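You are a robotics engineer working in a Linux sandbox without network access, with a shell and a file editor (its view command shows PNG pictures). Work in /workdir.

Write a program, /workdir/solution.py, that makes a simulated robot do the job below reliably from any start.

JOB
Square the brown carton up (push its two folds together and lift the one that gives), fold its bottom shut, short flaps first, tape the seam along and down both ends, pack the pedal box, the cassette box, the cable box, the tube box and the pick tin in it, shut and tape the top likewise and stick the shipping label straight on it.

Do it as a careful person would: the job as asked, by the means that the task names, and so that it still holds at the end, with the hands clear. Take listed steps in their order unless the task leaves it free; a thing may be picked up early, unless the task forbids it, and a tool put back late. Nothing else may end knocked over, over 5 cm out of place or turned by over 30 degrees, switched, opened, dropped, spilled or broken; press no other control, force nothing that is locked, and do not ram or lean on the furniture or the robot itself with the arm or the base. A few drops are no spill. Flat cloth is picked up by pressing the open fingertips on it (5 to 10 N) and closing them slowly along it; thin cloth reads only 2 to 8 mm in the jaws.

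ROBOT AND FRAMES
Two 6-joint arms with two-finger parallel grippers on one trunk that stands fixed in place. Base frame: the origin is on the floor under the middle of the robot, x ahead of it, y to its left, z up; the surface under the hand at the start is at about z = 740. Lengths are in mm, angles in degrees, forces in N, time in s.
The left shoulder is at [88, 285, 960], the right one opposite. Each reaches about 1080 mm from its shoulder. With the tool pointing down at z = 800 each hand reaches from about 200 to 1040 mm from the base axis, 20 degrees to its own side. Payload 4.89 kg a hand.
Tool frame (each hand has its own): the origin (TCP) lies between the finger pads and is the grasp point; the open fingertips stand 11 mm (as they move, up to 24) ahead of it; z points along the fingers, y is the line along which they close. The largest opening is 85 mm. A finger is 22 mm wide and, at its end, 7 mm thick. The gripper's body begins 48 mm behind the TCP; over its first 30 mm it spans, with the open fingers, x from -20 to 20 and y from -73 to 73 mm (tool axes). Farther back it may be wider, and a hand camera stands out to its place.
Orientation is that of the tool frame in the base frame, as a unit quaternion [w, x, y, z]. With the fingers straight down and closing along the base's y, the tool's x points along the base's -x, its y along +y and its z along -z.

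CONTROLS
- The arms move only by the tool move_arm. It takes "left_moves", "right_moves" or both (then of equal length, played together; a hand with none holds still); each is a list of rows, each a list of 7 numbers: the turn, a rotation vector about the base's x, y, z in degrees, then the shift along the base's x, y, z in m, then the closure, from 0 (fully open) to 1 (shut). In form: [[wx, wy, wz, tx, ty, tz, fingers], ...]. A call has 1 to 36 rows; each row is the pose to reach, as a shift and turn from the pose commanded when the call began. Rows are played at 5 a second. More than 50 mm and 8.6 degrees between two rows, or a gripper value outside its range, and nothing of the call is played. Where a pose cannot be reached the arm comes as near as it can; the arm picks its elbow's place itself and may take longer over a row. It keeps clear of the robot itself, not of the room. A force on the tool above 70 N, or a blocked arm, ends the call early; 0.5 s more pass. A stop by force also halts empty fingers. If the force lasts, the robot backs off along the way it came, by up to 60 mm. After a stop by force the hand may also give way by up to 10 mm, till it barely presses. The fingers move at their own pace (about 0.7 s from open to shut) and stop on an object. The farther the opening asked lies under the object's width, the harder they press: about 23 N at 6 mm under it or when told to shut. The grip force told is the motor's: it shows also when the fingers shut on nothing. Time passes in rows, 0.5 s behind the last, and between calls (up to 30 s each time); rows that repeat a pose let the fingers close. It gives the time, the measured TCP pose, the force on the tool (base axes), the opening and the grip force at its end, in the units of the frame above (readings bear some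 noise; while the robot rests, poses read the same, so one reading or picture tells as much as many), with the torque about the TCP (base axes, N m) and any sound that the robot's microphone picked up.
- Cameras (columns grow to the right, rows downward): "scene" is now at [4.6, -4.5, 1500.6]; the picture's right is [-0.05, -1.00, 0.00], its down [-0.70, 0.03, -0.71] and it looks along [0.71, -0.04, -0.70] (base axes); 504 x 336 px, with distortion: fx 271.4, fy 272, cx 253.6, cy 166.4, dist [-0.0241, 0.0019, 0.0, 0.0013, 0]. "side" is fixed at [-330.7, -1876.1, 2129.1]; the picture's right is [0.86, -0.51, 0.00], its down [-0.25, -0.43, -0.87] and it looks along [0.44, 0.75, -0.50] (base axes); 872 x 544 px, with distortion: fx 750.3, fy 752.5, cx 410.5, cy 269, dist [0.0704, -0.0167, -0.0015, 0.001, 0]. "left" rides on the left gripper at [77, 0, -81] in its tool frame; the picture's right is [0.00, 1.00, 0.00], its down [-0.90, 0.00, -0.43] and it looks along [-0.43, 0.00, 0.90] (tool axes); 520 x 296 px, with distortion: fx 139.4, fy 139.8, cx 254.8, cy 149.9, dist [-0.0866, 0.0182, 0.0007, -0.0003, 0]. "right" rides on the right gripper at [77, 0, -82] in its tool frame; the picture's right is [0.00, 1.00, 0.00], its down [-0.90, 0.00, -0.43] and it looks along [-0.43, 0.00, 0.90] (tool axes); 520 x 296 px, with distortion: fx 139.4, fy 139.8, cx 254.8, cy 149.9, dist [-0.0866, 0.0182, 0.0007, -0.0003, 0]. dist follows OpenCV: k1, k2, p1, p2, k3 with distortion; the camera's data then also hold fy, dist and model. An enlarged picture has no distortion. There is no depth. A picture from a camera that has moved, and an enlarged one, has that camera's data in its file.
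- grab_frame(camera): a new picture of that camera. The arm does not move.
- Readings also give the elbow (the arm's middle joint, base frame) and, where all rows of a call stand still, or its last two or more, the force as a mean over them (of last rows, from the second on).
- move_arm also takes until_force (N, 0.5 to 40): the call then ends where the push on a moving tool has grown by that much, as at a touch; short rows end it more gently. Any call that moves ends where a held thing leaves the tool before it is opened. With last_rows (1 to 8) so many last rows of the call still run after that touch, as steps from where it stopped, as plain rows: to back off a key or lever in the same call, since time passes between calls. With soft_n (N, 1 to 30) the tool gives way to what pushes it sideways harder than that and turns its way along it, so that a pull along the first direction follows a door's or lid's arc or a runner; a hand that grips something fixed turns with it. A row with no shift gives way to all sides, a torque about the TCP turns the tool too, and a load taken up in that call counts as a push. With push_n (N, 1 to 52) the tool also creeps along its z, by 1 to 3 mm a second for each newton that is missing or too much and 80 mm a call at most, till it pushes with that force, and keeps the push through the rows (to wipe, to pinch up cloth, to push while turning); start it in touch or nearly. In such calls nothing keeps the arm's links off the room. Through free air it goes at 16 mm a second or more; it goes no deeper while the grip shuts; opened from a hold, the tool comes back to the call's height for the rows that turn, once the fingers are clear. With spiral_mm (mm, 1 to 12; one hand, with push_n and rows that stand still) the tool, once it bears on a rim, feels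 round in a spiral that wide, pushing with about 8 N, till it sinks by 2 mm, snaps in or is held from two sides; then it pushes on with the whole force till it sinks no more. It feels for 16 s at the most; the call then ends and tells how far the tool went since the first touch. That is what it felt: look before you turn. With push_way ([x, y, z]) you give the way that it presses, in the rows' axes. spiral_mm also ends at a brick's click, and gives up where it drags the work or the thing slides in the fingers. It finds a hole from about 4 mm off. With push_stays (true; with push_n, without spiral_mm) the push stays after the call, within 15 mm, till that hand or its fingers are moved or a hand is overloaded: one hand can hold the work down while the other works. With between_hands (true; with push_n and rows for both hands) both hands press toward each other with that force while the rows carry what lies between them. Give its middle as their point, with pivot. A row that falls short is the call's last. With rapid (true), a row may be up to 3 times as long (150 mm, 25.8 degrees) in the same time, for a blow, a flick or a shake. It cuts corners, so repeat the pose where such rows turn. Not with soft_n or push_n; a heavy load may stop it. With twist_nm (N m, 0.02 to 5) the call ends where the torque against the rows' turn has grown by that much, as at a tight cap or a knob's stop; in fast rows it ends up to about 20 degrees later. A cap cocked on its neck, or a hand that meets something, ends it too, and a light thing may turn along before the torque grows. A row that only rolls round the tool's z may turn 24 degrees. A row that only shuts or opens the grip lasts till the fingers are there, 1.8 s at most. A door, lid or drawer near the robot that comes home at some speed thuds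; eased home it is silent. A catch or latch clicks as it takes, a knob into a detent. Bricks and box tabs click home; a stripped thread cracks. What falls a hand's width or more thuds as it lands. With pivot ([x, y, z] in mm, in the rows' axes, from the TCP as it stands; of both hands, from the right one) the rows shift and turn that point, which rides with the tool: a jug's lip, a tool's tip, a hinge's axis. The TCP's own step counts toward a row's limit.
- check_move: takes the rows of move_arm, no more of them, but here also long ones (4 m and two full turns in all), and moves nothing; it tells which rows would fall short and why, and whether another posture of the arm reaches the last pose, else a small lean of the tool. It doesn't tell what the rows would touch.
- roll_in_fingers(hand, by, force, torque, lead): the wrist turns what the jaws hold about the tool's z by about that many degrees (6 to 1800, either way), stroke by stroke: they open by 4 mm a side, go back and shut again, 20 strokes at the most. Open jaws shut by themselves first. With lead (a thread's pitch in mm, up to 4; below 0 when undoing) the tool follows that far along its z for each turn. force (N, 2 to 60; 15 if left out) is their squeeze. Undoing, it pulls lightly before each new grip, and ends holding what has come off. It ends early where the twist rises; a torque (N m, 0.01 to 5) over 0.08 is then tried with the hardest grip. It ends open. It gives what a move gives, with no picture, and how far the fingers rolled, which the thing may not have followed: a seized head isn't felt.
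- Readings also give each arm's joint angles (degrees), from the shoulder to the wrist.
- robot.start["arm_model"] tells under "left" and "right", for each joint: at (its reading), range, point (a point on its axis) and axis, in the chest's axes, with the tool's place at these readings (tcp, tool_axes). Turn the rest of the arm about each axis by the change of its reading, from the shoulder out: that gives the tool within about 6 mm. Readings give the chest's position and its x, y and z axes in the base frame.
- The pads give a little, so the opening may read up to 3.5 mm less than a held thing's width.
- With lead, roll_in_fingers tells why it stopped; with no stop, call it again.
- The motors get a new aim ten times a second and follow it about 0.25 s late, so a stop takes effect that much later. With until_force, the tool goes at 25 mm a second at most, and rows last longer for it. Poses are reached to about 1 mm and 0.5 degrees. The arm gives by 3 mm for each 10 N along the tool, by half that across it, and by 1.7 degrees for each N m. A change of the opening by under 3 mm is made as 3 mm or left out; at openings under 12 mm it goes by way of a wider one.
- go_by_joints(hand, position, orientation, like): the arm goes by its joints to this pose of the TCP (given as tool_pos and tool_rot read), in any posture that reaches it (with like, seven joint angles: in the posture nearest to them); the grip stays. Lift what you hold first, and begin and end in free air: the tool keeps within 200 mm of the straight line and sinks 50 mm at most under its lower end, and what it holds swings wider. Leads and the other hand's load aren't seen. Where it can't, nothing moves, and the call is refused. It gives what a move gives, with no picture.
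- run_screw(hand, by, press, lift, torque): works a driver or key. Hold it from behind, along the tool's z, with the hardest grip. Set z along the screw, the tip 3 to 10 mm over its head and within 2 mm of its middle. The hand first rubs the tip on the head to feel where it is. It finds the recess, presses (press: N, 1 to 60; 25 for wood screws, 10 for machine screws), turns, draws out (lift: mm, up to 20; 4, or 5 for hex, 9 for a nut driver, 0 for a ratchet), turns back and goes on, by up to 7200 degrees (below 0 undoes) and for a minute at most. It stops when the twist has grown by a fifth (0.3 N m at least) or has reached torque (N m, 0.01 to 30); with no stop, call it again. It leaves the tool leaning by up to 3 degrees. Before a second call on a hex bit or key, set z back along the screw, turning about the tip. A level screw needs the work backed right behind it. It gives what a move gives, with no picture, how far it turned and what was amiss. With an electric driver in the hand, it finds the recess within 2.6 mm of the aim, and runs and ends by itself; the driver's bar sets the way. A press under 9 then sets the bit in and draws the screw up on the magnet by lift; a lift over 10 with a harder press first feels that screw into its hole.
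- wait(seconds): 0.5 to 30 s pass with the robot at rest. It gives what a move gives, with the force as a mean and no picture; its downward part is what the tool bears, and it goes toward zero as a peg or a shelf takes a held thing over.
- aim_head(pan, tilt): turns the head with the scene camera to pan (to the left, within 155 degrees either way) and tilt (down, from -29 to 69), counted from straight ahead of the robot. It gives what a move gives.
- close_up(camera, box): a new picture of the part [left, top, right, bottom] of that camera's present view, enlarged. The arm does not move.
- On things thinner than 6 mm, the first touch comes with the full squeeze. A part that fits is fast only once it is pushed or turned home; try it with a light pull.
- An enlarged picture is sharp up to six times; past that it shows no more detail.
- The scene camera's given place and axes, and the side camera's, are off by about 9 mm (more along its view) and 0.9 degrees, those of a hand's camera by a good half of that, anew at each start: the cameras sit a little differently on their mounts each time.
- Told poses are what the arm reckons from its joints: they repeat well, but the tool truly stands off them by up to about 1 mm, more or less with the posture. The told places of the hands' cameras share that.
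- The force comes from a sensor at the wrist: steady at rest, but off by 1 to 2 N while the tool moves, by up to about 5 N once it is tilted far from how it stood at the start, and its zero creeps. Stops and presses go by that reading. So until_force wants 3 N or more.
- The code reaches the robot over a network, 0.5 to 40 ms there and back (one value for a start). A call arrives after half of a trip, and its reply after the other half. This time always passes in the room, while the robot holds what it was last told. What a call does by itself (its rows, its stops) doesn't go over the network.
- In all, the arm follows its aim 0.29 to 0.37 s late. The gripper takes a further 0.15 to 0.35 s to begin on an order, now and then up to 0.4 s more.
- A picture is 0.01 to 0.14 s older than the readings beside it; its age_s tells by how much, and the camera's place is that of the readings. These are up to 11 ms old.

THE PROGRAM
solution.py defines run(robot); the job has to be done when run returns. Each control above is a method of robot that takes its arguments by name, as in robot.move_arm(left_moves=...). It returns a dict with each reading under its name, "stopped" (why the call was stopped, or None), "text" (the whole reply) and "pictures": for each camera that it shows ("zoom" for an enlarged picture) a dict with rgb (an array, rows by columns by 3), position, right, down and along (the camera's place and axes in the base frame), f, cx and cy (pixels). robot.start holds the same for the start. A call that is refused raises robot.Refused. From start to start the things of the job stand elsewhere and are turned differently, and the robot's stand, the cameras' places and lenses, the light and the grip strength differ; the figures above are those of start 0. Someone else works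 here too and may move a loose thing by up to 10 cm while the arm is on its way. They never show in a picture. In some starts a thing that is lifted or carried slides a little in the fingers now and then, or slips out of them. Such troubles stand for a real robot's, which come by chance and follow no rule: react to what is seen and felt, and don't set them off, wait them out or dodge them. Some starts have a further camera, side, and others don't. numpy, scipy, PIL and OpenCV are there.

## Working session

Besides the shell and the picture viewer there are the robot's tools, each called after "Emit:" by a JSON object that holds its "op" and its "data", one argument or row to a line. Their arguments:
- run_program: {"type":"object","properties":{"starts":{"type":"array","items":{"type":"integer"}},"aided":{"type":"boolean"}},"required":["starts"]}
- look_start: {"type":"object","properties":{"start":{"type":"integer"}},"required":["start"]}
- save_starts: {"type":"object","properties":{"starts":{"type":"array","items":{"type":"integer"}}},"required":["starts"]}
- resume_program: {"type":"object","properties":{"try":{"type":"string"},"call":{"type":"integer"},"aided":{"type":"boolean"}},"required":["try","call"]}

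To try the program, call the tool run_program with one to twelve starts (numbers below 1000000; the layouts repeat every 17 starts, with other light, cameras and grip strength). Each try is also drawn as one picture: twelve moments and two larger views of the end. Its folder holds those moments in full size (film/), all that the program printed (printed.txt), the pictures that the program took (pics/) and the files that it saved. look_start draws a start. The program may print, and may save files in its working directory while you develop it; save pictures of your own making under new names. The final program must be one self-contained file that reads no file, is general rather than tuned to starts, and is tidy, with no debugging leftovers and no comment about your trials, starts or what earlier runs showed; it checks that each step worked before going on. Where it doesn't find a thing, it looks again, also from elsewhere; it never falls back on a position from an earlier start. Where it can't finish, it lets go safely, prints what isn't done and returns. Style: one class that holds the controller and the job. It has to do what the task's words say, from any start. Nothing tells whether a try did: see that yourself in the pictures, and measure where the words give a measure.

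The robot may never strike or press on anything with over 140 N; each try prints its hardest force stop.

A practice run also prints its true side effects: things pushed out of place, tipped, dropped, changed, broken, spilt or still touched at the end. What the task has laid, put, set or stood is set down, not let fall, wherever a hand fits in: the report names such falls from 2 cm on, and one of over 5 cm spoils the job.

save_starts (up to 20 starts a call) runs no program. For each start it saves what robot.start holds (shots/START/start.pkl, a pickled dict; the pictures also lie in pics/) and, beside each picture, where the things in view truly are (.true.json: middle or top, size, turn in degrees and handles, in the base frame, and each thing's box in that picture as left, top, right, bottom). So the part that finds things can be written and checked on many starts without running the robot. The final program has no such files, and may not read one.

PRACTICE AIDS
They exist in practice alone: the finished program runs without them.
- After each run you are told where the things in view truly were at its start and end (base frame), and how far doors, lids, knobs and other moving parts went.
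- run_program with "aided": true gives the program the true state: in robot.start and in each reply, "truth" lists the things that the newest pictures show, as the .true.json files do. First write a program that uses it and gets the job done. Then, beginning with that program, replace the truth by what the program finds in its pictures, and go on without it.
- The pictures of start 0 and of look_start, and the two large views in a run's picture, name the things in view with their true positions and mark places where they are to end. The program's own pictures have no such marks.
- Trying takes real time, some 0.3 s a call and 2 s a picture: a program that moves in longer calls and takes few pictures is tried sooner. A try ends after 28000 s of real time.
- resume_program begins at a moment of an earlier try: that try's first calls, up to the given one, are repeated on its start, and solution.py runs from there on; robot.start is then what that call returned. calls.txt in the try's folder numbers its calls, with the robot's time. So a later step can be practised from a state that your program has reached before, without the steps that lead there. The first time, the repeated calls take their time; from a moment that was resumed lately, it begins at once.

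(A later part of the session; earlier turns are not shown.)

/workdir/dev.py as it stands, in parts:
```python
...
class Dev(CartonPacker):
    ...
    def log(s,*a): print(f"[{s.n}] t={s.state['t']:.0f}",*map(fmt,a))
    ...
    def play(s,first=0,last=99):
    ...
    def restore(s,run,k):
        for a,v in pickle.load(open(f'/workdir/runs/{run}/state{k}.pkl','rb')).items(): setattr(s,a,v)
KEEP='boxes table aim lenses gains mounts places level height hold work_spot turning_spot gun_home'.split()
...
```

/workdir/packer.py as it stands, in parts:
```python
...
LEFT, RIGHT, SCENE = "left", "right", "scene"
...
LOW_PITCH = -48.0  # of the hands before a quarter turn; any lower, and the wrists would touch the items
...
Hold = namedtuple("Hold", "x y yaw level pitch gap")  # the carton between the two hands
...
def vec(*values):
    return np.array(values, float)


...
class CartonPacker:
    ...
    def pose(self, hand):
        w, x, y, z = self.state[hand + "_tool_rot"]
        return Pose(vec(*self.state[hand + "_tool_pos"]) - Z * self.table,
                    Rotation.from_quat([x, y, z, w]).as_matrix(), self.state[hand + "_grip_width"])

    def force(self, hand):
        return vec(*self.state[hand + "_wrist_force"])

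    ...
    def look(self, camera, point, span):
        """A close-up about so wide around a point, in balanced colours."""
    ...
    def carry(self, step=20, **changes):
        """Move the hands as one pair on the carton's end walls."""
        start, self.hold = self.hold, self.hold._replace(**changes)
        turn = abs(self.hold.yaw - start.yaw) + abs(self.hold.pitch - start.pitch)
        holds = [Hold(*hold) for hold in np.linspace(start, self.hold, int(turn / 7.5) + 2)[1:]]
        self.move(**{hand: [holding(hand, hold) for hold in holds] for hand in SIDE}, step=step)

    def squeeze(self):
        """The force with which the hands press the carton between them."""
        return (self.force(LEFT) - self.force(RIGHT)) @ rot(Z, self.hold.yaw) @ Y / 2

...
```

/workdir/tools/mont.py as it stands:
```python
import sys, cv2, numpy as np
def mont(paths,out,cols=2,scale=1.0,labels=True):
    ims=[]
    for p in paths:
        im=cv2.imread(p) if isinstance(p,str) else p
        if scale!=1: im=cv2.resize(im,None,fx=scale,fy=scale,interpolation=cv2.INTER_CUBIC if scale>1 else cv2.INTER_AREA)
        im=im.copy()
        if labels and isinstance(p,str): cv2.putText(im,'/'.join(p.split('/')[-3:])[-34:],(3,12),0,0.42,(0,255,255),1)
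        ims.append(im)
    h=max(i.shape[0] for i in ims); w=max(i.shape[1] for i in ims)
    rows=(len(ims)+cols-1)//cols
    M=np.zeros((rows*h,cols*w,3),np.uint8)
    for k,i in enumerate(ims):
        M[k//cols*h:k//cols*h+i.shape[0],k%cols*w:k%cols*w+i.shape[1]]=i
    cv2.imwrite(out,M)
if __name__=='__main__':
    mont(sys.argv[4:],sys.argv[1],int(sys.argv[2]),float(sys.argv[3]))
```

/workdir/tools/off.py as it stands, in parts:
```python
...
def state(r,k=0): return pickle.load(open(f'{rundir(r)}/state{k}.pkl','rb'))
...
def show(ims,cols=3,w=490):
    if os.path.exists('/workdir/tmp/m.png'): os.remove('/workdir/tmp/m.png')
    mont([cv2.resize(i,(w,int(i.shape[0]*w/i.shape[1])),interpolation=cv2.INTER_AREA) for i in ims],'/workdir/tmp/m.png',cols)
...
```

View /workdir/tmp/m.png

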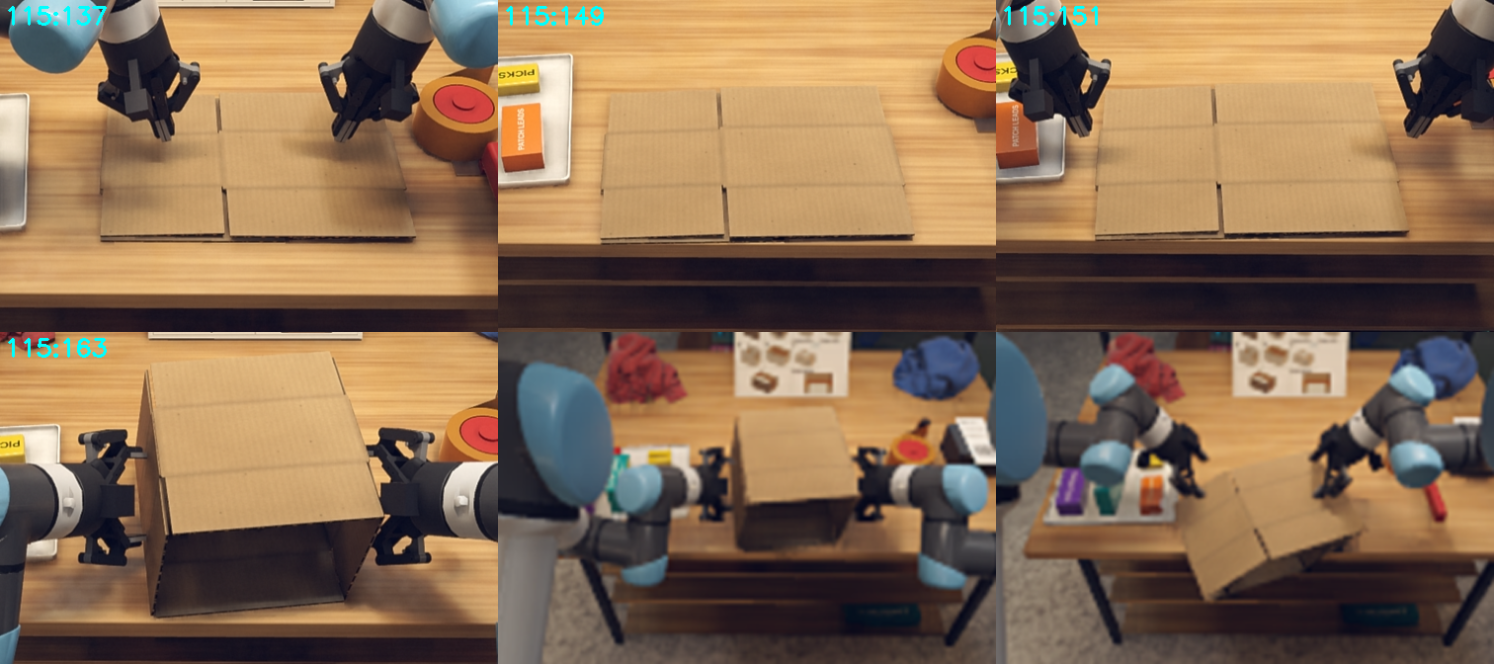

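```bash
cd /workdir && cat dev.py
```

```text
import time, pickle, traceback
import packer
from packer import *
np.set_printoptions(precision=1, suppress=True, linewidth=220)
def fmt(v):
    if isinstance(v,(float,np.floating)): return f'{v:.2f}' if abs(v)<2 else f'{v:.1f}'
    if isinstance(v,Place): return f'({v.p[0]:.0f},{v.p[1]:.0f},{v.yaw:.1f})'
    if isinstance(v,(tuple,list)): return '('+' '.join(fmt(x) for x in v)+')'
    return str(v)
class Dev(CartonPacker):
    verbose=False
    def __init__(s, robot):
        s.T={}; s.n=0; s.t0=time.time(); s.collect(robot.start); s.fmax=0; super().__init__(robot)
    def collect(s,r):
        for t in r.get('truth') or []: s.T[t['name'].replace('brown carton ','')]=dict(t,stamp=s.n)
    def call(s,control,**a):
        s.n+=1; r=super().call(control,**a); s.collect(r)
        side='left hand' in (r.get('stopped') or '') and 'left the tool' in r['stopped'] and LEFT not in s.loads
        if r.get('stopped') and 'by as much as was asked' not in r['stopped'] and not side: print(f'[{s.n}] STOP',r['stopped'][:150])
        if control=='move_arm' and 'short' in r['text']: print(f'[{s.n}] SHORT',[l[:200] for l in r['text'].split('\n') if 'short' in l])
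        h=[l for l in r['text'].split('\n') if 'heard' in l and l.replace('rip','').strip(' ,')!='heard:']
        if h: s.log(h[0][:80])
        if r.get('stopped') and 'left the tool' in r['stopped'] and s.loads and not side:
            s.log('SLIP',[l.name for l in s.loads.values()],[s.pose(k).p for k in s.loads],'since',r['t']-s.gripped)
        if not s.loads and 't' in r: s.gripped=r['t']
        if s.trace and control=='move_arm': s.snap()
        return r
    trace=None
    def snap(s):
        cam,p,span=s.trace; n=s.n; s.T0=dict(s.T); v=s.look(cam,p,span); cv2.imwrite(f'tr_{n:03d}.png',v.rgb[...,::-1].clip(0,255)); s.n=n
        new={k:t for k,t in s.T.items() if t['stamp']>n}
        t=new.get('inside'); fl=' '.join(f"{k.replace(' flap','').replace('bottom','b').replace('top','t')}={t['now']:.0f}" for k,t in sorted(new.items()) if 'flap' in k and abs(t['now'])>3)
        s.log('F',s.force(LEFT),s.force(RIGHT),t and (vec(*t['top'][:2]),t['yaw']),fl)
        for t in new.values(): t['stamp']=n
    def note(s,*a):
        line=' '.join([f"[{s.n}] t={s.state['t']:.0f}",*map(fmt,a)])
        print(line,file=open('notes.txt','a'))
        if s.verbose and a[0]!='glance': print(line)
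    def log(s,*a): print(f"[{s.n}] t={s.state['t']:.0f}",*map(fmt,a))
    def true(s,k,key='centre'): return vec(*s.T[k][key])-Z*s.table
    def true_flat(s):
        t=s.T['inside']; return Place(vec(*t['top'][:2],0)+rot(Z,t['yaw']+90)@vec(45,-75,0),t['yaw']+90)
    def true_gun(s):
        t=s.T['red tape gun']; return Place(vec(*t['handles'][0])-Z*s.table,t['yaw'])
    def glance(s,name,*a,**k):
        sight=s.sights[name]; fits=[]
        def spy(view,p):
            f=sight.spot(view,p); fits.append(f); return f
        s.sights[name]=sight._replace(spot=spy)
        try: r=super().glance(name,*a,**k)
        finally: s.sights[name]=sight
        s.note('glance',name,*([fits[-1].place,fits[-1].fit] if fits[-1] else []))
        s.misses+=r is None
        if (r is None and s.misses<6 and not (name==LABEL and s.level)) or (name in s.watch): s.log('see' if r else 'MISS',name,*([fits[-1].place,fits[-1].fit] if fits[-1] else []))
        return r
    watch=(); misses=0
    def play(s,first=0,last=99):
        for k,(name,step) in enumerate(s.steps()):
            if first<=k<=last:
                try: step()
                except Exception:
                    s.log('FAILED',k,traceback.format_exc()[-500:]); return False
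                s.note('DONE',k,name,f'real {time.time()-s.t0:.0f}',*([s.wall()] if s.T else []))
                pickle.dump({a:getattr(s,a,None) for a in KEEP},open(f'state{k}.pkl','wb'))
        s.log('ALL DONE'); return True
    def push_folds(s,flat,*a):
        if s.T: s.note('flat err',err(flat,s.true_flat()))
        return super().push_folds(flat,*a)
    def check_grip_on_gun(s):
        g=super().check_grip_on_gun(); s.note('gun grip',s.first_hub,g.p-gun_grip().p,angle_between(g,gun_grip())); return g
    def inspect(s,point,*a):
        old=dict(s.boxes); super().inspect(point,*a)
        for k,b in s.boxes.items():
            if b is not old.get(k): s.note('inspect',k,b.p,b.size,rotvec(b.R))
    def drift(s,place):
        seen=s.glance(CARTON)
        return seen and ((seen.p-place.p)@rot(Z,place.yaw),seen.yaw-place.yaw)
    def calibrate(s):
        super().calibrate(); s.note('mounts',np.concatenate(list(s.mounts.values())))
    def wall(s):
        k=max(('left wall','right wall','back wall'),key=lambda k:s.T.get(k,{'stamp':-1})['stamp']); t=s.T.get(k)
        return t and ('wall',t['now'] if k!='back wall' else 180-t['now'])
    def restore(s,run,k):
        for a,v in pickle.load(open(f'/workdir/runs/{run}/state{k}.pkl','rb')).items(): setattr(s,a,v)
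KEEP='boxes table aim lenses gains mounts places level height hold work_spot turning_spot gun_home'.split()
def err(a,b,period=360): return f"({(a.p-b.p)[0]:.1f},{(a.p-b.p)[1]:.1f},{wrap(a.yaw-b.yaw,period):.1f})"

class Dropper(Dev):
    """emulates slips: drops[name]=share of the way from the tray to the entry (>1: on the way down)"""
    drops={}
    def stow(s,item,grasp):
        if item.name in s.drops:
            share=s.drops.pop(item.name); _,box,goal=best_slot(grasp,[b for b in s.boxes.values() if abs(b.p[0])<78 and abs(b.p[1])<114])
            a=s.aim[LEFT]; e=placed(s.places[CARTON],raised(goal,OVER_FLAPS+grasp.grip.p[2]))._replace(opening=a.opening)
            s.loads.pop(LEFT); way=[between(a,e,k) for k in np.linspace(0,1,12)[1:]]+[e]*3
            k=int(share*11); way=[w._replace(opening=OPEN if i>=k-2 else a.opening) for i,w in enumerate(way)]
            s.go(LEFT,*way); raise RuntimeError('emulated drop of '+item.name)
        super().stow(item,grasp)
    def inspect(s,point,*a):
        n=s.n; super().inspect(point,*a); c=s.places[CARTON]; S=getattr(s,'S',[]); s.S=S; truth={}
        for it in ITEMS:
            t=s.T.get(it.name)
            if t and t['stamp']>n:
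                truth[it.name]=tr=((vec(*t['centre'])-Z*s.table-c.p)@rot(Z,c.yaw),t['size'],round(wrap(t['yaw']-c.yaw,180)),t['tilt'])
                s.note('   true',it.name,*tr)
        S.append((s.n,c,truth)); pickle.dump(S,open('inspections.pkl','wb'))
    def packing(s,items=ITEMS):
        for item in items:
            try: s.attempt(s.pack_item,item,iter([s.pick]+4*[s.retrieve]),tries=4)
            except RuntimeError as e: s.log('FAILED',item.name,e); s.release(LEFT); continue
            b=s.boxes[item.name]; s.log('packed',item.name,b.p,b.size)
```

```bash
cd /workdir && cat > solution.py <<'E'
import sys; sys.path[:0]=['/workdir','/workdir/tmp']
from dev import *
class W(Dev):
    on=False
    def call(s,control,**a):
        r=super().call(control,**a)
        if s.on and control=='move_arm':
            s.log('squeeze',s.hold and s.squeeze(),s.force(LEFT),s.force(RIGHT),r['stopped'],s.pose(LEFT).p,s.pose(RIGHT).p)
            n=s.n; s.on=False; v=s.look(SCENE,vec(700,0,100),760); cv2.imwrite(f'tr_{n:03d}.png',v.rgb[...,::-1].clip(0,255)); s.on=True; s.n=n
        return r
    def tip_over(s,level):
        s.on=True; s.log('hold',s.hold,s.squeeze(),s.turning_spot,s.work_spot,s.table)
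        pickle.dump({a:getattr(s,a,None) for a in KEEP},open('state9.pkl','wb'))
        super().tip_over(level)
def run(robot):
    W(robot).play(0,1)
E
```

```text
(no output)
```

Emit:
{"op": "run_program", "data": {
  "starts": [115],
  "aided": true
}}

```text
start 115: the program ran to its end; ended at 104 s after 100 calls; force stops 0; side effects: none; picture: runs/110_start115/film.png
truly, at the start (base frame, mm): pedal box middle [737.0, 405.0, 764.0], turned 8.0 degrees; brown carton inside top [745.0, -40.0, 818.0], turned -90.0 degrees; cassette box middle [745.0, 315.0, 780.0], turned 3.0 degrees; cable box middle [743.0, 220.0, 759.0], turned 9.0 degrees; tube box middle [851.0, 385.0, 762.0], turned 93.0 degrees; pick tin middle [856.0, 245.0, 755.0], turned 99.0 degrees; shipping label middle [857.0, -545.0, 815.0], turned -90.0 degrees; white order tray middle [785.0, 314.0, 746.0], turned 5.0 degrees; brown carton back bottom flap middle [701.0, -190.0, 751.0], turned to 0.0 degrees (shut 90.0, open 0.0); brown carton front bottom flap middle [701.0, -40.0, 742.0], turned to 0.0 degrees (shut 90.0, open 0.0); brown carton left bottom flap middle [705.0, -5.0, 748.0], turned to 0.0 degrees (shut 90.0, open 0.0); brown carton back wall middle [790.0, -190.0, 751.0], turned to 178.0 degrees (shut 90.0, open 0.0); brown carton left wall middle [790.0, -5.0, 748.0], turned to 2.0 degrees (shut 90.0, open 0.0); brown carton back top flap middle [879.0, -190.0, 751.0], turned to 0.0 degrees (shut 90.0, open 0.0); brown carton front top flap middle [879.0, -40.0, 742.0], turned to 0.0 degrees (shut 90.0, open 0.0); brown carton left top flap middle [875.0, -5.0, 748.0], turned to 0.0 degrees (shut 90.0, open 0.0)
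truly, at the end (base frame, mm): brown carton middle [627.0, 9.0, 742.0], turned -68.0 degrees; pedal box middle [737.0, 406.0, 764.0], turned 8.0 degrees; brown carton inside top [586.0, -8.0, 818.0], turned -68.0 degrees; cassette box middle [745.0, 316.0, 780.0], turned 3.0 degrees; cable box middle [742.0, 221.0, 759.0], turned 9.0 degrees; tube box middle [851.0, 385.0, 762.0], turned 93.0 degrees; pick tin middle [856.0, 245.0, 755.0], turned 99.0 degrees; shipping label middle [857.0, -545.0, 815.0], turned -90.0 degrees; brown carton back wall middle [673.0, -104.0, 833.0], turned to 144.5 degrees (shut 90.0, open 0.0); brown carton left top flap middle [686.0, 87.0, 788.0], turned to 1.2 degrees (shut 90.0, open 0.0); brown carton right wall middle [693.0, -151.0, 786.0], turned to 35.5 degrees (shut 90.0, open 0.0); brown carton back top flap middle [755.0, -70.0, 832.0], turned to 0.5 degrees (shut 90.0, open 0.0); brown carton right top flap middle [771.0, -118.0, 785.0], turned to -1.2 degrees (shut 90.0, open 0.0); brown carton back bottom flap middle [591.0, -138.0, 832.0], turned to 0.7 degrees (shut 90.0, open 0.0); brown carton right bottom flap middle [614.0, -182.0, 786.0], turned to 1.1 degrees (shut 90.0, open 0.0); brown carton front top flap middle [709.0, 42.0, 742.0], turned to 0.7 degrees (shut 90.0, open 0.0)
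truly, parts that move: brown carton back bottom flap turns from 90 (shut) to 0 (open) degrees: 0 at the start, 0 to 1.4 on the way, 0.7 at the end; brown carton front bottom flap turns from 90 (shut) to 0 (open) degrees: 0 at the start, 0 to 5 on the way, 5 at the end; brown carton left bottom flap turns from 90 (shut) to 0 (open) degrees: 0 at the start, 0 to 0 on the way, 0 at the end; brown carton back wall turns from 90 (shut) to 0 (open) degrees: 178 at the start, 89.4 to 178 on the way, 144.5 at the end; brown carton left wall turns from 90 (shut) to 0 (open) degrees: 2 at the start, 2 to 90.6 on the way, 35.5 at the end; brown carton back top flap turns from 90 (shut) to 0 (open) degrees: 0 at the start, 0 to 0.5 on the way, 0.5 at the end; brown carton front top flap turns from 90 (shut) to 0 (open) degrees: 0 at the start, 0 to 1 on the way, 0.7 at the end; brown carton left top flap turns from 90 (shut) to 0 (open) degrees: 0 at the start, 0 to 1.6 on the way, 1.2 at the end
[84] t=85 hold (707.4 -69.6 0.00 78.0 -48.0 110) 14.2 [715. -40.   0.] (715,-15,50.0) 739.6
[85] t=87 squeeze 13.1 [ 1.2 11.   3.4] [ -2.5 -15.2   0.7] None [705.6  59.8 159.2] [ 704.4 -198.4  159.3]
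[ WARN:0@106.872] global loadsave.cpp:1063 imwrite_ Unsupported depth image for selected encoder is fallbacked to CV_8U.
[86] t=90 squeeze 2.8 [ 3.8  3.7 -0.5] [-3.2 -1.8 -1.4] None [718.1  85.2 159.6] [ 717.8 -164.7  159.1]
[87] t=97 squeeze 2.5 [ 3.7  3.  -0.6] [-2.7 -1.9 -1.3] None [717.6  84.7 159.5] [ 718.3 -165.1  159.9]
[88] t=98 squeeze 2.3 [ 3.9  3.1 -0.1] [-2.1 -1.5 -1.3] None [717.6  84.6 137.6] [ 718.2 -165.4  137.2]
[89] t=100 squeeze 2.8 [ 3.6  3.3 -0.3] [-2.8 -2.2 -0.3] None [718.   84.7 128.5] [ 718.2 -164.6  128.9]
[90] t=101 squeeze 1.85 [3.6 2.8 0.1] [-2.7 -0.9 -1.5] None [718.  102.8 128.8] [ 718.1 -182.5  129. ]
[91] t=103 squeeze 1.90 [0.9 1.4 1.8] [-0.3 -2.4  0. ] None [714.7 102.6 130. ] [ 714.7 -183.1  129.7]
[92] t=104 squeeze 1.75 [0.6 1.2 1.6] [-0.4 -2.3  0.3] None [714.9  85.2 130.2] [ 715.  -164.6  129.7]
[92] t=104 FAILED 1 Traceback (most recent call last):
  File "/workdir/dev.py", line 60, in play
    try: step()
         ~~~~^^
  File "/workdir/packer.py", line 1373, in square_up
    self.bring_to_work()
    ~~~~~~~~~~~~~~~~~~^^
  File "/workdir/packer.py", line 1420, in bring_to_work
    self.seize(-10)
    ~~~~~~~~~~^^^^^
  File "/workdir/packer.py", line 1405, in seize
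    raise RuntimeError("the carton is not between the hands")
RuntimeError: the carton is not between the hands
```

```bash
cd /workdir && tail -18 runs/110_start115/calls.txt | tr '\n' ';'; cat runs/110_start115/notes.txt | tail -8; python3 - <<'E'
import sys; sys.path.insert(0,'tools')
from off import *
ims=[cv2.imread(f'runs/110_start115/tr_{n:03d}.png') for n in (85,86,87)]
show(ims,3,498)
E
grep -h -E "flat err" runs/*_start{47,64,81,98}/notes.txt
```

```text
83 85.4 s move_arm;84 85.4 s close_up;85 86.9 s move_arm;86 86.9 s close_up;87 90.3 s move_arm;88 90.4 s close_up;89 97.4 s move_arm;90 97.4 s close_up;91 98.4 s move_arm;92 98.5 s close_up;93 99.5 s move_arm;94 99.5 s close_up;95 100.7 s move_arm;96 100.8 s close_up;97 102.8 s move_arm;98 102.8 s close_up;99 103.6 s move_arm;100 103.6 s close_up;[57] t=38 glance label (855,-544,-0.2) 0.98
[59] t=38 glance tape gun (717,-410,0.2) 0.92
[60] t=38 glance label (855,-544,0.0) 0.98
[62] t=38 glance flat carton (791,-115,-0.6) 0.83
[64] t=43 glance flat carton (791,-115,-0.7) 0.52
[74] t=58 glance flat carton (707,-70,0.0) 0.44
[76] t=61 glance flat carton (707,-69,-0.2) 0.44
[76] t=61 flat err (-10.9,-0.4,-1.0)
[74] t=62 flat err (-0.1,-0.6,0.4)
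[79] t=68 flat err (-3.7,-0.4,1.4)
[77] t=68 flat err (-4.4,-0.8,1.1)grep: runs/*_start81/notes.txt: No such file or directory
grep: runs/*_start98/notes.txt: No such file or directory
```

View /workdir/tmp/m.png

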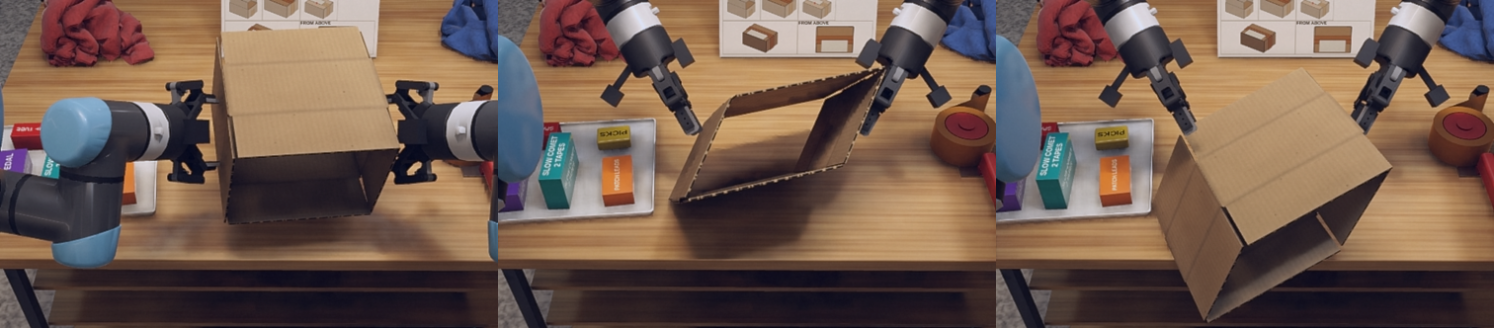

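```bash
cd /workdir; cat > solution.py <<'E'
import sys; sys.path[:0]=['/workdir','/workdir/tmp']
from dev import *
class W(Dev):
    def shot(s,k):
        v=s.look(SCENE,vec(710,-50,150),520); cv2.imwrite(f'tr_{k:03d}.png',v.rgb[...,::-1].clip(0,255).astype(np.uint8))
        w=[(k,s.T[k]['centre'],s.T[k]['now']) for k in ('left wall','right wall','back wall') if k in s.T and s.T[k]['stamp']==s.n]
        s.log(s.hold.pitch,'squeeze',s.squeeze(),s.force(LEFT),s.force(RIGHT),s.state['left_wrist_torque'],s.state['right_wrist_torque'],w)
def run(robot):
    s=W(robot); s.restore('110_start115',9)
    s.shot(0); s.carry(level=157); s.shot(1)
    a=s.hold; b=a._replace(x=s.turning_spot[0],y=s.turning_spot[1],yaw=0,pitch=LOW_PITCH+90)
    for k,h in enumerate(np.linspace(a,b,8)[1:]):
        s.carry(**Hold(*h)._asdict()); s.shot(k+2)
E
```

```text
(no output)
```

Emit:
{"op": "resume_program", "data": {
  "try": "110_start115",
  "call": 84,
  "aided": true
}}

```text
start 115: the program ran to its end; ended at 95 s after 17 calls; force stops 0; side effects: wj carton left is still touched; wj carton right bottom is still touched; picture: runs/111_start115/film.png
truly, at the start (base frame, mm): pedal box middle [737.0, 405.0, 764.0], turned 8.0 degrees; brown carton inside top [745.0, -40.0, 818.0], turned -90.0 degrees; cassette box middle [745.0, 315.0, 780.0], turned 3.0 degrees; cable box middle [743.0, 220.0, 759.0], turned 9.0 degrees; tube box middle [851.0, 385.0, 762.0], turned 93.0 degrees; pick tin middle [856.0, 245.0, 755.0], turned 99.0 degrees; shipping label middle [857.0, -545.0, 815.0], turned -90.0 degrees; white order tray middle [785.0, 314.0, 746.0], turned 5.0 degrees; brown carton back bottom flap middle [701.0, -190.0, 751.0], turned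 to 0.0 degrees (shut 90.0, open 0.0); brown carton front bottom flap middle [701.0, -40.0, 742.0], turned to 0.0 degrees (shut 90.0, open 0.0); brown carton left bottom flap middle [705.0, -5.0, 748.0], turned to 0.0 degrees (shut 90.0, open 0.0); brown carton back wall middle [790.0, -190.0, 751.0], turned to 178.0 degrees (shut 90.0, open 0.0); brown carton left wall middle [790.0, -5.0, 748.0], turned to 2.0 degrees (shut 90.0, open 0.0); brown carton back top flap middle [879.0, -190.0, 751.0], turned to 0.0 degrees (shut 90.0, open 0.0); brown carton front top flap middle [879.0, -40.0, 742.0], turned to 0.0 degrees (shut 90.0, open 0.0); brown carton left top flap middle [875.0, -5.0, 748.0], turned to 0.0 degrees (shut 90.0, open 0.0)
truly, at the end (base frame, mm): brown carton middle [666.0, 4.0, 832.0], turned -75.0 degrees; pedal box middle [737.0, 405.0, 764.0], turned 8.0 degrees; brown carton inside top [690.0, 10.0, 917.0], turned -75.0 degrees; cassette box middle [745.0, 315.0, 780.0], turned 3.0 degrees; cable box middle [743.0, 220.0, 759.0], turned 9.0 degrees; tube box middle [851.0, 385.0, 762.0], turned 93.0 degrees; pick tin middle [856.0, 245.0, 755.0], turned 99.0 degrees; shipping label middle [857.0, -545.0, 815.0], turned -90.0 degrees; brown carton left wall middle [693.0, 79.0, 874.0], turned to 52.3 degrees (shut 90.0, open 0.0); brown carton right bottom flap middle [692.0, -151.0, 935.0], turned to 1.3 degrees (shut 90.0, open 0.0); brown carton right wall middle [748.0, -137.0, 873.0], turned to 52.3 degrees (shut 90.0, open 0.0); brown carton left bottom flap middle [637.0, 64.0, 936.0], turned to 0.1 degrees (shut 90.0, open 0.0); brown carton left top flap middle [750.0, 93.0, 812.0], turned to 0.0 degrees (shut 90.0, open 0.0);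 brown carton back wall middle [775.0, -62.0, 915.0], turned to 127.7 degrees (shut 90.0, open 0.0); brown carton back bottom flap middle [716.0, -78.0, 979.0], turned to 1.4 degrees (shut 90.0, open 0.0); brown carton right top flap middle [804.0, -122.0, 811.0], turned to 0.6 degrees (shut 90.0, open 0.0)
truly, parts that move: brown carton back bottom flap turns from 90 (shut) to 0 (open) degrees: 0 at the start, 0 to 1.6 on the way, 1.4 at the end; brown carton front bottom flap turns from 90 (shut) to 0 (open) degrees: 0 at the start, 0 to 5 on the way, 5 at the end; brown carton left bottom flap turns from 90 (shut) to 0 (open) degrees: 0 at the start, 0 to 0.1 on the way, 0.1 at the end; brown carton back wall turns from 90 (shut) to 0 (open) degrees: 178 at the start, 89.4 to 178 on the way, 127.7 at the end; brown carton left wall turns from 90 (shut) to 0 (open) degrees: 2 at the start, 2 to 90.6 on the way, 52.3 at the end; brown carton back top flap turns from 90 (shut) to 0 (open) degrees: 0 at the start, 0 to 0 on the way, 0 at the end; brown carton front top flap turns from 90 (shut) to 0 (open) degrees: 0 at the start, 0 to 0.1 on the way, 0.1 at the end; brown carton left top flap turns from 90 (shut) to 0 (open) degrees: 0 at the start, 0 to 0 on the way, 0 at the end
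[1] t=85 -48.0 squeeze 14.2 [-1.  13.5  2.8] [ -6.4 -15.   17.9] (0.50 0.27 -0.02) (0.58 0.77 0.36) ((left wall (712.0 44.0 822.0) 83.3) (right wall (739.0 -178.0 822.0) 83.3) (back wall (720.0 -76.0 898.0) 96.7))
[3] t=87 -48.0 squeeze 13.1 [ 1.2 11.   3.4] [ -2.5 -15.2   0.7] (0.31 0.24 0.20) (0.23 0.10 0.40) ((left wall (714.0 44.0 901.0) 86.1) (right wall (740.0 -178.0 894.0) 86.1) (back wall (720.0 -75.0 973.0) 93.9))
[5] t=88 -35.1 squeeze 14.9 [ 0.6 13.3  2.4] [ -2.1 -16.5   0.9] (0.26 0.10 0.14) (0.26 0.04 0.23) ((left wall (716.0 48.0 899.0) 85.7) (right wall (740.0 -174.0 887.0) 85.7) (back wall (737.0 -71.0 969.0) 94.3))
[7] t=89 -22.3 squeeze 13.9 [ 0.6 12.6  1.5] [ -1.1 -15.3   0.1] (0.12 0.06 0.11) (0.39 0.00 0.10) ((left wall (718.0 52.0 897.0) 85.7) (right wall (739.0 -170.0 880.0) 85.7) (back wall (754.0 -68.0 960.0) 94.3))
[9] t=90 -9.4 squeeze 13.7 [ 1.4 13.3  0.2] [ -1.3 -14.    0.1] (-0.11 0.03 0.08) (0.42 0.02 -0.06) ((left wall (719.0 56.0 895.0) 85.8) (right wall (736.0 -166.0 874.0) 85.8) (back wall (769.0 -63.0 949.0) 94.2))
[11] t=92 3.4 squeeze 12.8 [ 1.  12.7  0.1] [ -0.1 -12.8   2.8] (-0.13 0.15 -0.01) (0.43 -0.16 -0.20) ((left wall (719.0 60.0 892.0) 83.9) (right wall (734.0 -162.0 874.0) 83.9) (back wall (778.0 -60.0 939.0) 96.1))
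[13] t=92 16.3 squeeze 10.4 [ 0.7 10.5  0.3] [  0.  -10.3   1.9] (-0.30 0.20 -0.23) (0.28 -0.16 -0.37) ((left wall (718.0 64.0 890.0) 80.5) (right wall (735.0 -159.0 878.0) 80.5) (back wall (783.0 -58.0 935.0) 99.5))
[15] t=94 29.1 squeeze 10.0 [ 1.9 10.2  0.2] [-2.5 -9.8  3. ] (-0.36 0.32 -0.22) (0.24 -0.26 -0.41) ((left wall (717.0 67.0 889.0) 75.6) (right wall (738.0 -155.0 880.0) 75.6) (back wall (789.0 -58.0 929.0) 104.4))
[17] t=95 42.0 squeeze 2.2 [ 3.8  3.6 -1. ] [-2.2 -0.8 -1.5] (-0.39 0.45 0.06) (0.12 -0.06 -0.23) ((left wall (693.0 79.0 874.0) 52.3) (right wall (748.0 -137.0 873.0) 52.3) (back wall (775.0 -62.0 915.0) 127.7))
```

```bash
cd /workdir; grep -H "flat err" runs/*/notes.txt | sed 's/runs\///; s/\/notes.txt:.*flat err//' | tr '\n' ';'; echo; grep -n "def spot_flat_carton" -B45 -A50 packer.py | sed -n 1,110p
```

```text
061_start39 (-1.3,-0.9,0.3);061_start40 (1.5,0.1,-0.2);061_start42 (-2.9,-0.8,1.5);061_start44 (-3.2,-0.5,1.3);066_start40 (-0.5,-0.1,0.3);066_start43 (-0.8,-1.4,-0.7);066_start48 (-3.1,0.7,0.2);072_start43 (0.4,-0.9,-0.4);072_start45 (-2.9,-1.1,0.2);072_start46 (-1.4,-0.9,-0.5);072_start47 (-0.1,-0.6,0.4);072_start49 (-0.0,-0.3,0.7);072_start50 (-0.6,-0.3,0.7);092_start51 (-3.6,-1.8,0.7);092_start55 (-2.8,1.4,1.6);092_start56 (-2.9,-0.5,1.8);092_start57 (-2.7,-0.2,1.4);092_start58 (-1.9,1.0,0.5);092_start58 (-2.9,-0.3,1.3);092_start60 (0.0,-0.8,-0.6);093_start58 (-2.9,1.2,1.3);094_start24 (-3.3,-2.0,1.0);094_start45 (-1.1,0.4,-0.8);094_start46 (-0.3,-1.1,-0.6);094_start55 (-2.4,1.2,1.8);094_start57 (-2.1,0.4,1.6);094_start58 (-3.5,-0.3,1.2);095_start61 (-1.7,-1.6,0.4);095_start62 (-1.6,-0.0,-0.2);095_start63 (0.1,0.2,-0.3);095_start64 (-3.7,-0.4,1.4);095_start66 (-1.0,-0.1,0.1);095_start67 (-2.7,-1.3,1.2);095_start68 (-4.5,0.1,1.5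);096_start61 (-2.6,-1.9,0.1);096_start62 (0.7,-0.9,0.0);096_start63 (0.3,0.1,0.1);096_start64 (-4.4,-0.8,1.1);096_start65 (-1.9,0.1,0.7);096_start66 (-0.9,0.8,0.4);096_start67 (-3.3,-2.0,0.9);096_start69 (-3.5,-0.8,0.9);097_start70 (-2.6,-1.1,0.8);097_start71 (-1.3,-0.4,0.5);097_start72 (-2.4,-0.2,0.8);097_start73 (-4.5,0.5,1.3);097_start74 (-0.4,-1.9,-0.3);097_start75 (-3.2,-0.3,1.3);097_start76 (-2.9,-1.6,0.4);097_start77 (-2.5,0.0,1.3);097_start78 (-0.6,-1.6,-0.7);097_start79 (-2.6,-1.6,1.1);100_start88 (-0.5,-1.6,-1.1);107_start90 (-1.0,1.3,1.5);107_start91 (-2.1,-0.1,0.9);107_start94 (-0.6,0.7,0.4);110_start115 (-10.9,-0.4,-1.0);
680-
681-def spot_fallen_gun(views):
682-    """The tape gun, however it lies, by its red parts in four views; the last one is from above, any may be hidden."""
683-    patches = [[(middle_of(view, patch, GUN_LEVEL), patch) for patch in red_patches(view)] for view in views]
684-    hull = np.vstack([block(*GUN_HANDLE), GUN_PLATE, *(GUN_ROLL + ring(53) + Z * z for z in (-25, 25))])
685-    seen, found = [hsv(view.rgb)[2] > 45 for view in views], []
686-    for middle, handle in patches[-1][:4]:
687-        masks = [np.any([patch for other, patch in some if np.linalg.norm(other - middle) < 170], 0)
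688-                 for some in patches]
689-        spread = on_level(views[-1], np.argwhere(handle)[:, ::-1], GUN_LEVEL) - middle
690-        heading = heading_of(np.linalg.eigh(spread.T @ spread)[1][:, -1])
691-
692-        def gun_at(state):
693-            return Box(state[:3], rot(Z, state[3]) @ rot(Y, state[4]) @ rot(X, state[5]), None)
694-
695-        def overlap(state):
696-            gun = gun_at(state)
697-            shapes, lowest = [red_of_gun(view, gun) for view in views], gun.p[2] + np.min(hull @ gun.R[2])
698-            shares = sorted(np.count_nonzero(shape & mask) / (1 + np.count_nonzero(shape & free | mask))
699-                            for shape, mask, free in zip(shapes, masks, seen))
700-            return np.average(shares, weights=(0.3, 1, 1, 1)) - min(abs(lowest), 20) / 250
701-
702-        starts = [vec(*middle, heading + turn, 0, roll) for turn, roll in product((0, 180), range(0, 360, 90))]
703-        rough = [climb(overlap, start, (10, 10, 10, 8, 8, 20), 0) for start in sorted(starts, key=overlap)[-4:]]
704-        state, fit = climb(overlap, max(rough, key=lambda result: result[1])[0], (4, 4, 4, 3, 3, 8), 2)
705-        found.append(Found(gun_at(state), fit))
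706-    return max(found, key=lambda one: one.fit, default=None)
707-
708-
709-def hub_offset(view, hand):
710-    """How far the held gun's hub is shifted and pitched from its due place, by the dark groove round it."""
711-    dark, grip = grooves(view.rgb[..., 0]).clip(0, 0.4), gun_grip()
712-
713-    def along_groove(image, offset):
714-        points = GUN_HUB + offset[:3] + ring(35) @ rot(Y, offset[3]).T
715-        return sample(view, image, hand.p + (points - grip.p) @ grip.R @ hand.R.T)
716-
717-    soft, sharp = blur(dark, 2.5), blur(dark, 0.8)
718-    starts = sorted((vec(*shift, 0) for shift in product(range(-30, 70, 3), (-5, 0, 5), range(-60, 25, 3))),
719-                    key=lambda offset: -along_groove(soft, offset).mean())
720-    offset, _ = max((climb(lambda trial: along_groove(sharp, trial).mean(), start, (2, 2, 2, 2))
721-                     for start in starts[:16]), key=lambda result: result[1])
722-    return offset if np.mean(along_groove(sharp, offset) > 0.08) > 0.85 else None
723-
724-
725:def spot_flat_carton(view, around):
726-    """The flat carton, by its outline: card is paler in colour than the wood around it.
727-
728-    Its y points to the side of the two slots in its upper layer, and its bottom flaps to its -x.
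729-    """
730-    level, spacing = 11.0, 4.0
731-    red, green, blue = np.moveaxis(np.log(blur(view.rgb, 1.0) + 4), -1, 0)
732-    pallor = 2 * (green - red) + blue - green
733-    brown = morph(coloured(view.rgb, "wood"), cv2.MORPH_OPEN, 5)
734-    weight = brown.astype(np.float32)
735-    pallor = np.where(brown, pallor - blur(pallor * weight, 30) / (blur(weight, 30) + 1e-3), 0).clip(-0.1, 0.1)
736-    rim = outline(FLAT_HALF_WIDTH, FLAT_HALF_LENGTH, spacing)
737-    outward = np.sign(rim) * (np.abs(rim) >= (FLAT_HALF_WIDTH, FLAT_HALF_LENGTH, 1))
738-
739-    points = vec(*around[:2], level) + grid(460, 460, spacing)
740-    plan, best = blur(sample(view, pallor, points), 1.2), (-np.inf, None)
741-    for yaw in range(0, 180, 3):
742-        kernel = np.zeros((125, 125), np.float32)
743-        for sign in (1, -1):
744-            cells = np.round((rim - outward * 9 * sign) @ rot(Z, yaw).T / spacing).astype(int) + 62
745-            np.add.at(kernel, (cells[:, 0], cells[:, 1]), sign)
746-        response = cv2.filter2D(plan, -1, kernel, borderType=cv2.BORDER_CONSTANT)[60:-60, 60:-60]
747-        if response.max() > best[0]:
748-            best = response.max(), (*points[60:-60, 60:-60].reshape(-1, 3)[response.argmax()][:2], yaw)
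749-    pallor[~brown] = -0.1
750-
751-    def contrast(state, width):
752-        place = Place(vec(*state[:2], level), state[2])
753-        return np.mean([sample(view, pallor, at(place, rim - outward * gap))
754-                        - sample(view, pallor, at(place, rim + outward * gap)) for gap in range(1, width, 2)], 0)
755-
756-    state, _ = climb(lambda trial: contrast(trial, 6).sum(), best[1], (3, 3, 1.5))
757-    steps = contrast(state, 12) > 0.03
758-    fit = min(steps[(outward @ side) > 0].mean() for side in (X, Y, -X, -Y))
759-
760-    dark = grooves(view.rgb.mean(2))
761-    slots = np.vstack([grid(30, 8, 1) + vec(x, SLOT_PLACE, 0) for x in (-88, 88)])
762-    depths = [sample(view, dark, at(Place(vec(*state[:2], level), state[2] + flip), slots)).max(1).mean()
763-              for flip in (0, 180)]
764-    place = Place(vec(*state[:2], 0), wrap(state[2] + 180 * np.argmax(depths)))
765-    return Found(place, fit if max(depths) > 1.5 * min(depths) else 0.0)
766-
767-
768-def facing_edges(view, place, size):
769-    """Short runs of four points along those edges of a box that the camera can see."""
770-    eye, half, runs = (view.origin - place.p) @ rot(Z, place.yaw), vec(*size) / 2, []
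771-    for a, b in combinations(block(size), 2):
772-        if np.count_nonzero(a != b) == 1 and np.any((a == b) & (eye * np.sign(a) > half)):
773-            runs.append(np.linspace(a, b, 4 * max(1, int(np.linalg.norm(b - a) / 18)) + 2)[1:-1].reshape(-1, 4, 3))
774-    return np.vstack(runs)
775-
```

```bash
cd /workdir && sed -n 440,620p packer.py
```

```text
    """The view from a camera that sits off its told place by a shift and a turn."""
    return view._replace(origin=view.origin + view.axes @ error[:3], axes=view.axes @ turned(error[3:]))


def seen_from(frame, view):
    """The view in a thing's own frame."""
    back = rot(Z, -frame.yaw)
    return view._replace(origin=back @ (view.origin - frame.p), axes=back @ view.axes)


def project(view, points):
    local = (np.asarray(points, float) - view.origin) @ view.axes
    return view.centre + view.f * local[..., :2] / np.maximum(local[..., 2:], 1.0)


def on_level(view, pixels, level):
    """Where the rays of some pixels meet a height."""
    flat = (np.asarray(pixels, float) - view.centre) / view.f
    rays = np.concatenate([flat, np.ones_like(flat[..., :1])], -1) @ view.axes.T
    return view.origin + rays * (level - view.origin[2]) / rays[..., 2:]


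def sample(view, image, points):
    """The values of an image that belongs to the view, at a list or a grid of points."""
    pixels = project(view, points).astype(np.float32)
    values = cv2.remap(image, pixels[None] if pixels.ndim == 2 else pixels, None, cv2.INTER_LINEAR)
    return values[0] if pixels.ndim == 2 else values


def grid(half_x, half_y, spacing):
    """Level points with an odd number of rows (along x) and columns (along y)."""
    x, y = (np.arange(-round(half / spacing), round(half / spacing) + 1) * spacing for half in (half_x, half_y))
    return np.stack(np.broadcast_arrays(x[:, None], y, 0.0), -1)


def blur(image, sigma):
    return cv2.GaussianBlur(image, (0, 0), sigma)


def morph(mask, operation, size):
    kernel = cv2.getStructuringElement(cv2.MORPH_ELLIPSE, (size, size))
    return cv2.morphologyEx(mask.astype(np.uint8), operation, kernel) > 0


def grooves(grey):
    """How much darker thin lines are than what lies beside them."""
    return cv2.morphologyEx(blur(np.log(grey + 8), 0.6), cv2.MORPH_BLACKHAT, np.ones((9, 9)))


def hsv(rgb):
    return np.moveaxis(cv2.cvtColor(blur(rgb, 0.7), cv2.COLOR_RGB2HSV), -1, 0)


def coloured(rgb, colour):
    hue, saturation, value = hsv(rgb)
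    if colour == "white":
        return (saturation < 0.26) & (value > 100)
    if colour == "wood":
        return (hue > 18) & (hue < 43) & (saturation > 0.26) & (saturation < 0.68) & (value > 45)
    return (value > 28) & np.any([((hue - low) % 360 < high - low) & (saturation > least)
                                  for low, high, least in COLOURS[colour]], 0)


def lit(rgb, colour):
    hue, saturation, value = hsv(rgb)
    low, high, least = LIT_COLOURS[colour]
    hue = hue + 33 - np.median(np.append(hue[coloured(rgb, "wood")], 33))
    return (((hue - low) % 360 < high - low) & (saturation * value > least) | coloured(rgb, colour)) & (value > 75)


def blobs(mask, count):
    """The largest patches of a mask that lie wholly in the picture, with the print on them filled in."""
    mask = morph(morph(mask, cv2.MORPH_OPEN, 2), cv2.MORPH_CLOSE, 5)
    contours = cv2.findContours(mask.astype(np.uint8), cv2.RETR_EXTERNAL, cv2.CHAIN_APPROX_SIMPLE)[0]
    whole = [contour for contour in contours if np.all((contour > 1) & (contour < vec(*mask.shape[::-1]) - 2))]
    largest = sorted(whole, key=cv2.contourArea, reverse=True)[:count]
    return [cv2.drawContours(np.zeros(mask.shape, np.uint8), [contour], 0, 1, -1) > 0
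            for contour in largest if cv2.contourArea(contour) > 60]


def silhouette(view, solids):
    canvas = np.zeros(view.rgb.shape[:2], np.uint8)
    for corners in solids:
        pixels = np.clip(project(view, corners) * 16, -3e4, 3e4).astype(np.int32)
        cv2.fillConvexPoly(canvas, cv2.convexHull(pixels), 1, cv2.LINE_8, 4)
    return canvas > 0


def fit_solids(view, mask, hidden, solids, starts):
    """The place at which convex solids cover a mask best, and the share that they have in common."""
    seen, level = ~hidden | mask, starts[0].p[2]

    def overlap(state):
        place = Place(vec(state[0], state[1], level), state[2])
        shape = silhouette(view, [at(place, solid) for solid in solids])
        return np.count_nonzero(shape & mask) / np.count_nonzero(shape & seen | mask)

    rough = [climb(overlap, (*start.p[:2], start.yaw), (8, 8, 10), 0) for start in starts]
    state, fit = climb(overlap, max(rough, key=lambda result: result[1])[0], (4, 4, 4))
    return Found(Place(vec(state[0], state[1], level), state[2]), fit)


def middle_of(view, mask, level):
    return on_level(view, np.argwhere(mask).mean(0)[::-1], level)


def spot_block(view, colour, size, floor):
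    """The block of this colour and size that stands on the floor."""
    hidden = hsv(view.rgb)[2] < 28
    if colour != "white":
        for other in COLOURS.keys() - {colour}:
            hidden |= morph(coloured(view.rgb, other), cv2.MORPH_CLOSE, 7)
    found = []
    for mask in blobs(coloured(view.rgb, colour), 5):
        middle = middle_of(view, mask, floor + size[2] / 2)
        starts = [Place(middle, yaw) for yaw in (-60, -15, 30, 75)]
        if 0.4 < mask.sum() / (1 + silhouette(view, [middle + block(size)]).sum()) < 2:
            place, fit = fit_solids(view, mask, hidden, [block(size)], starts)
            found.append(Found(Place(place.p, wrap(place.yaw, 180)), fit))
    return max(found, key=lambda one: one.fit, default=None)


def without_tools(view, places):
    """The view with the tape gun and the label's feeder blacked out, which have the colours of items."""
    tools = [at(places[GUN], block((310, 130, 60), (94, 17, 0))), at(places[LABEL], block(FEEDER_SIZE, -Z * 37))]
    return view._replace(rgb=view.rgb * ~silhouette(view, tools)[..., None])


def spot_item(view, item):
    """An item that stands on the tray: by its colour, then more exactly by its edges."""
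    found = spot_block(view, item.colour, item.size, TRAY_FLOOR)
    return found and found._replace(place=spot_box(view, found.place, item.size, 6, 3).place)


def beyond_outline(view, points, pixels):
    """How far some pixels lie outside the convex outline of some points, at the points' distance."""
    hull = project(view, points)
    hull = hull[cv2.convexHull(hull.astype(np.float32), returnPoints=False)[:, 0]]
    normals = (np.roll(hull, -1, 0) - hull) @ [[0, -1], [1, 0]]
    normals /= np.linalg.norm(normals, axis=1, keepdims=True)
    scale = np.linalg.norm(points.mean(0) - view.origin) / view.f
    return scale * np.max(pixels @ normals.T - np.sum(hull * normals, 1), 1)


def fit_box(rims, size, near):
    """The box whose outline or top passes through the rim points of each view, and the share that it meets.

    Points that lie inside count little, as glare or another thing may hide the box there.
    """
    def misses(box):
        whole = corners(box)
        top, gaps = whole[np.argsort(whole[:, 2])[4:]], []
        for view, rim in rims:
            outer, inner = (beyond_outline(view, part, rim) - 0.5 for part in (whole, top))
            gaps.append(np.maximum(outer, -np.abs(inner)))
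        return np.concatenate(gaps)

    def box_of(state, sides):
        tilt = turned(vec(*state[4:], 0)) if len(state) > 4 else np.eye(3)
        return Box(state[:3], tilt @ rot(Z, state[3]), sides)

    def residuals(state, sides, give):
        gaps = misses(box_of(state, sides))
        return np.where(gaps > 0, gaps, give * np.arctan(gaps / give))

    def refined(state, sides):
        for give in (10, 1.5):
            result = least_squares(residuals, state, args=(sides, give), method="lm", x_scale=3, max_nfev=150)
            state = result.x
        return np.mean(result.fun ** 2), state, sides

    faces = {size[first:] + size[:first] for first in range(3)}
    level = [refined(vec(*near, yaw), sides) for sides, yaw in product(faces, (0, 45, 90, 135))]
    tilted = [refined(vec(*state, 0, 0), sides) for _, state, sides in sorted(level, key=lambda fit: fit[0])[:6]]
    box = box_of(*min(level + tilted, key=lambda fit: fit[0] if len(fit[1]) == 4 else 1.3 * fit[0] + 1.0)[1:])
    return Found(box, np.mean(np.abs(misses(box)) < 2.5))


def rim_of(mask):
    """Evenly spaced pixels round the convex hull of a mask."""
    hull = cv2.convexHull(np.argwhere(mask)[:, ::-1].astype(np.int32))[:, 0]
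```

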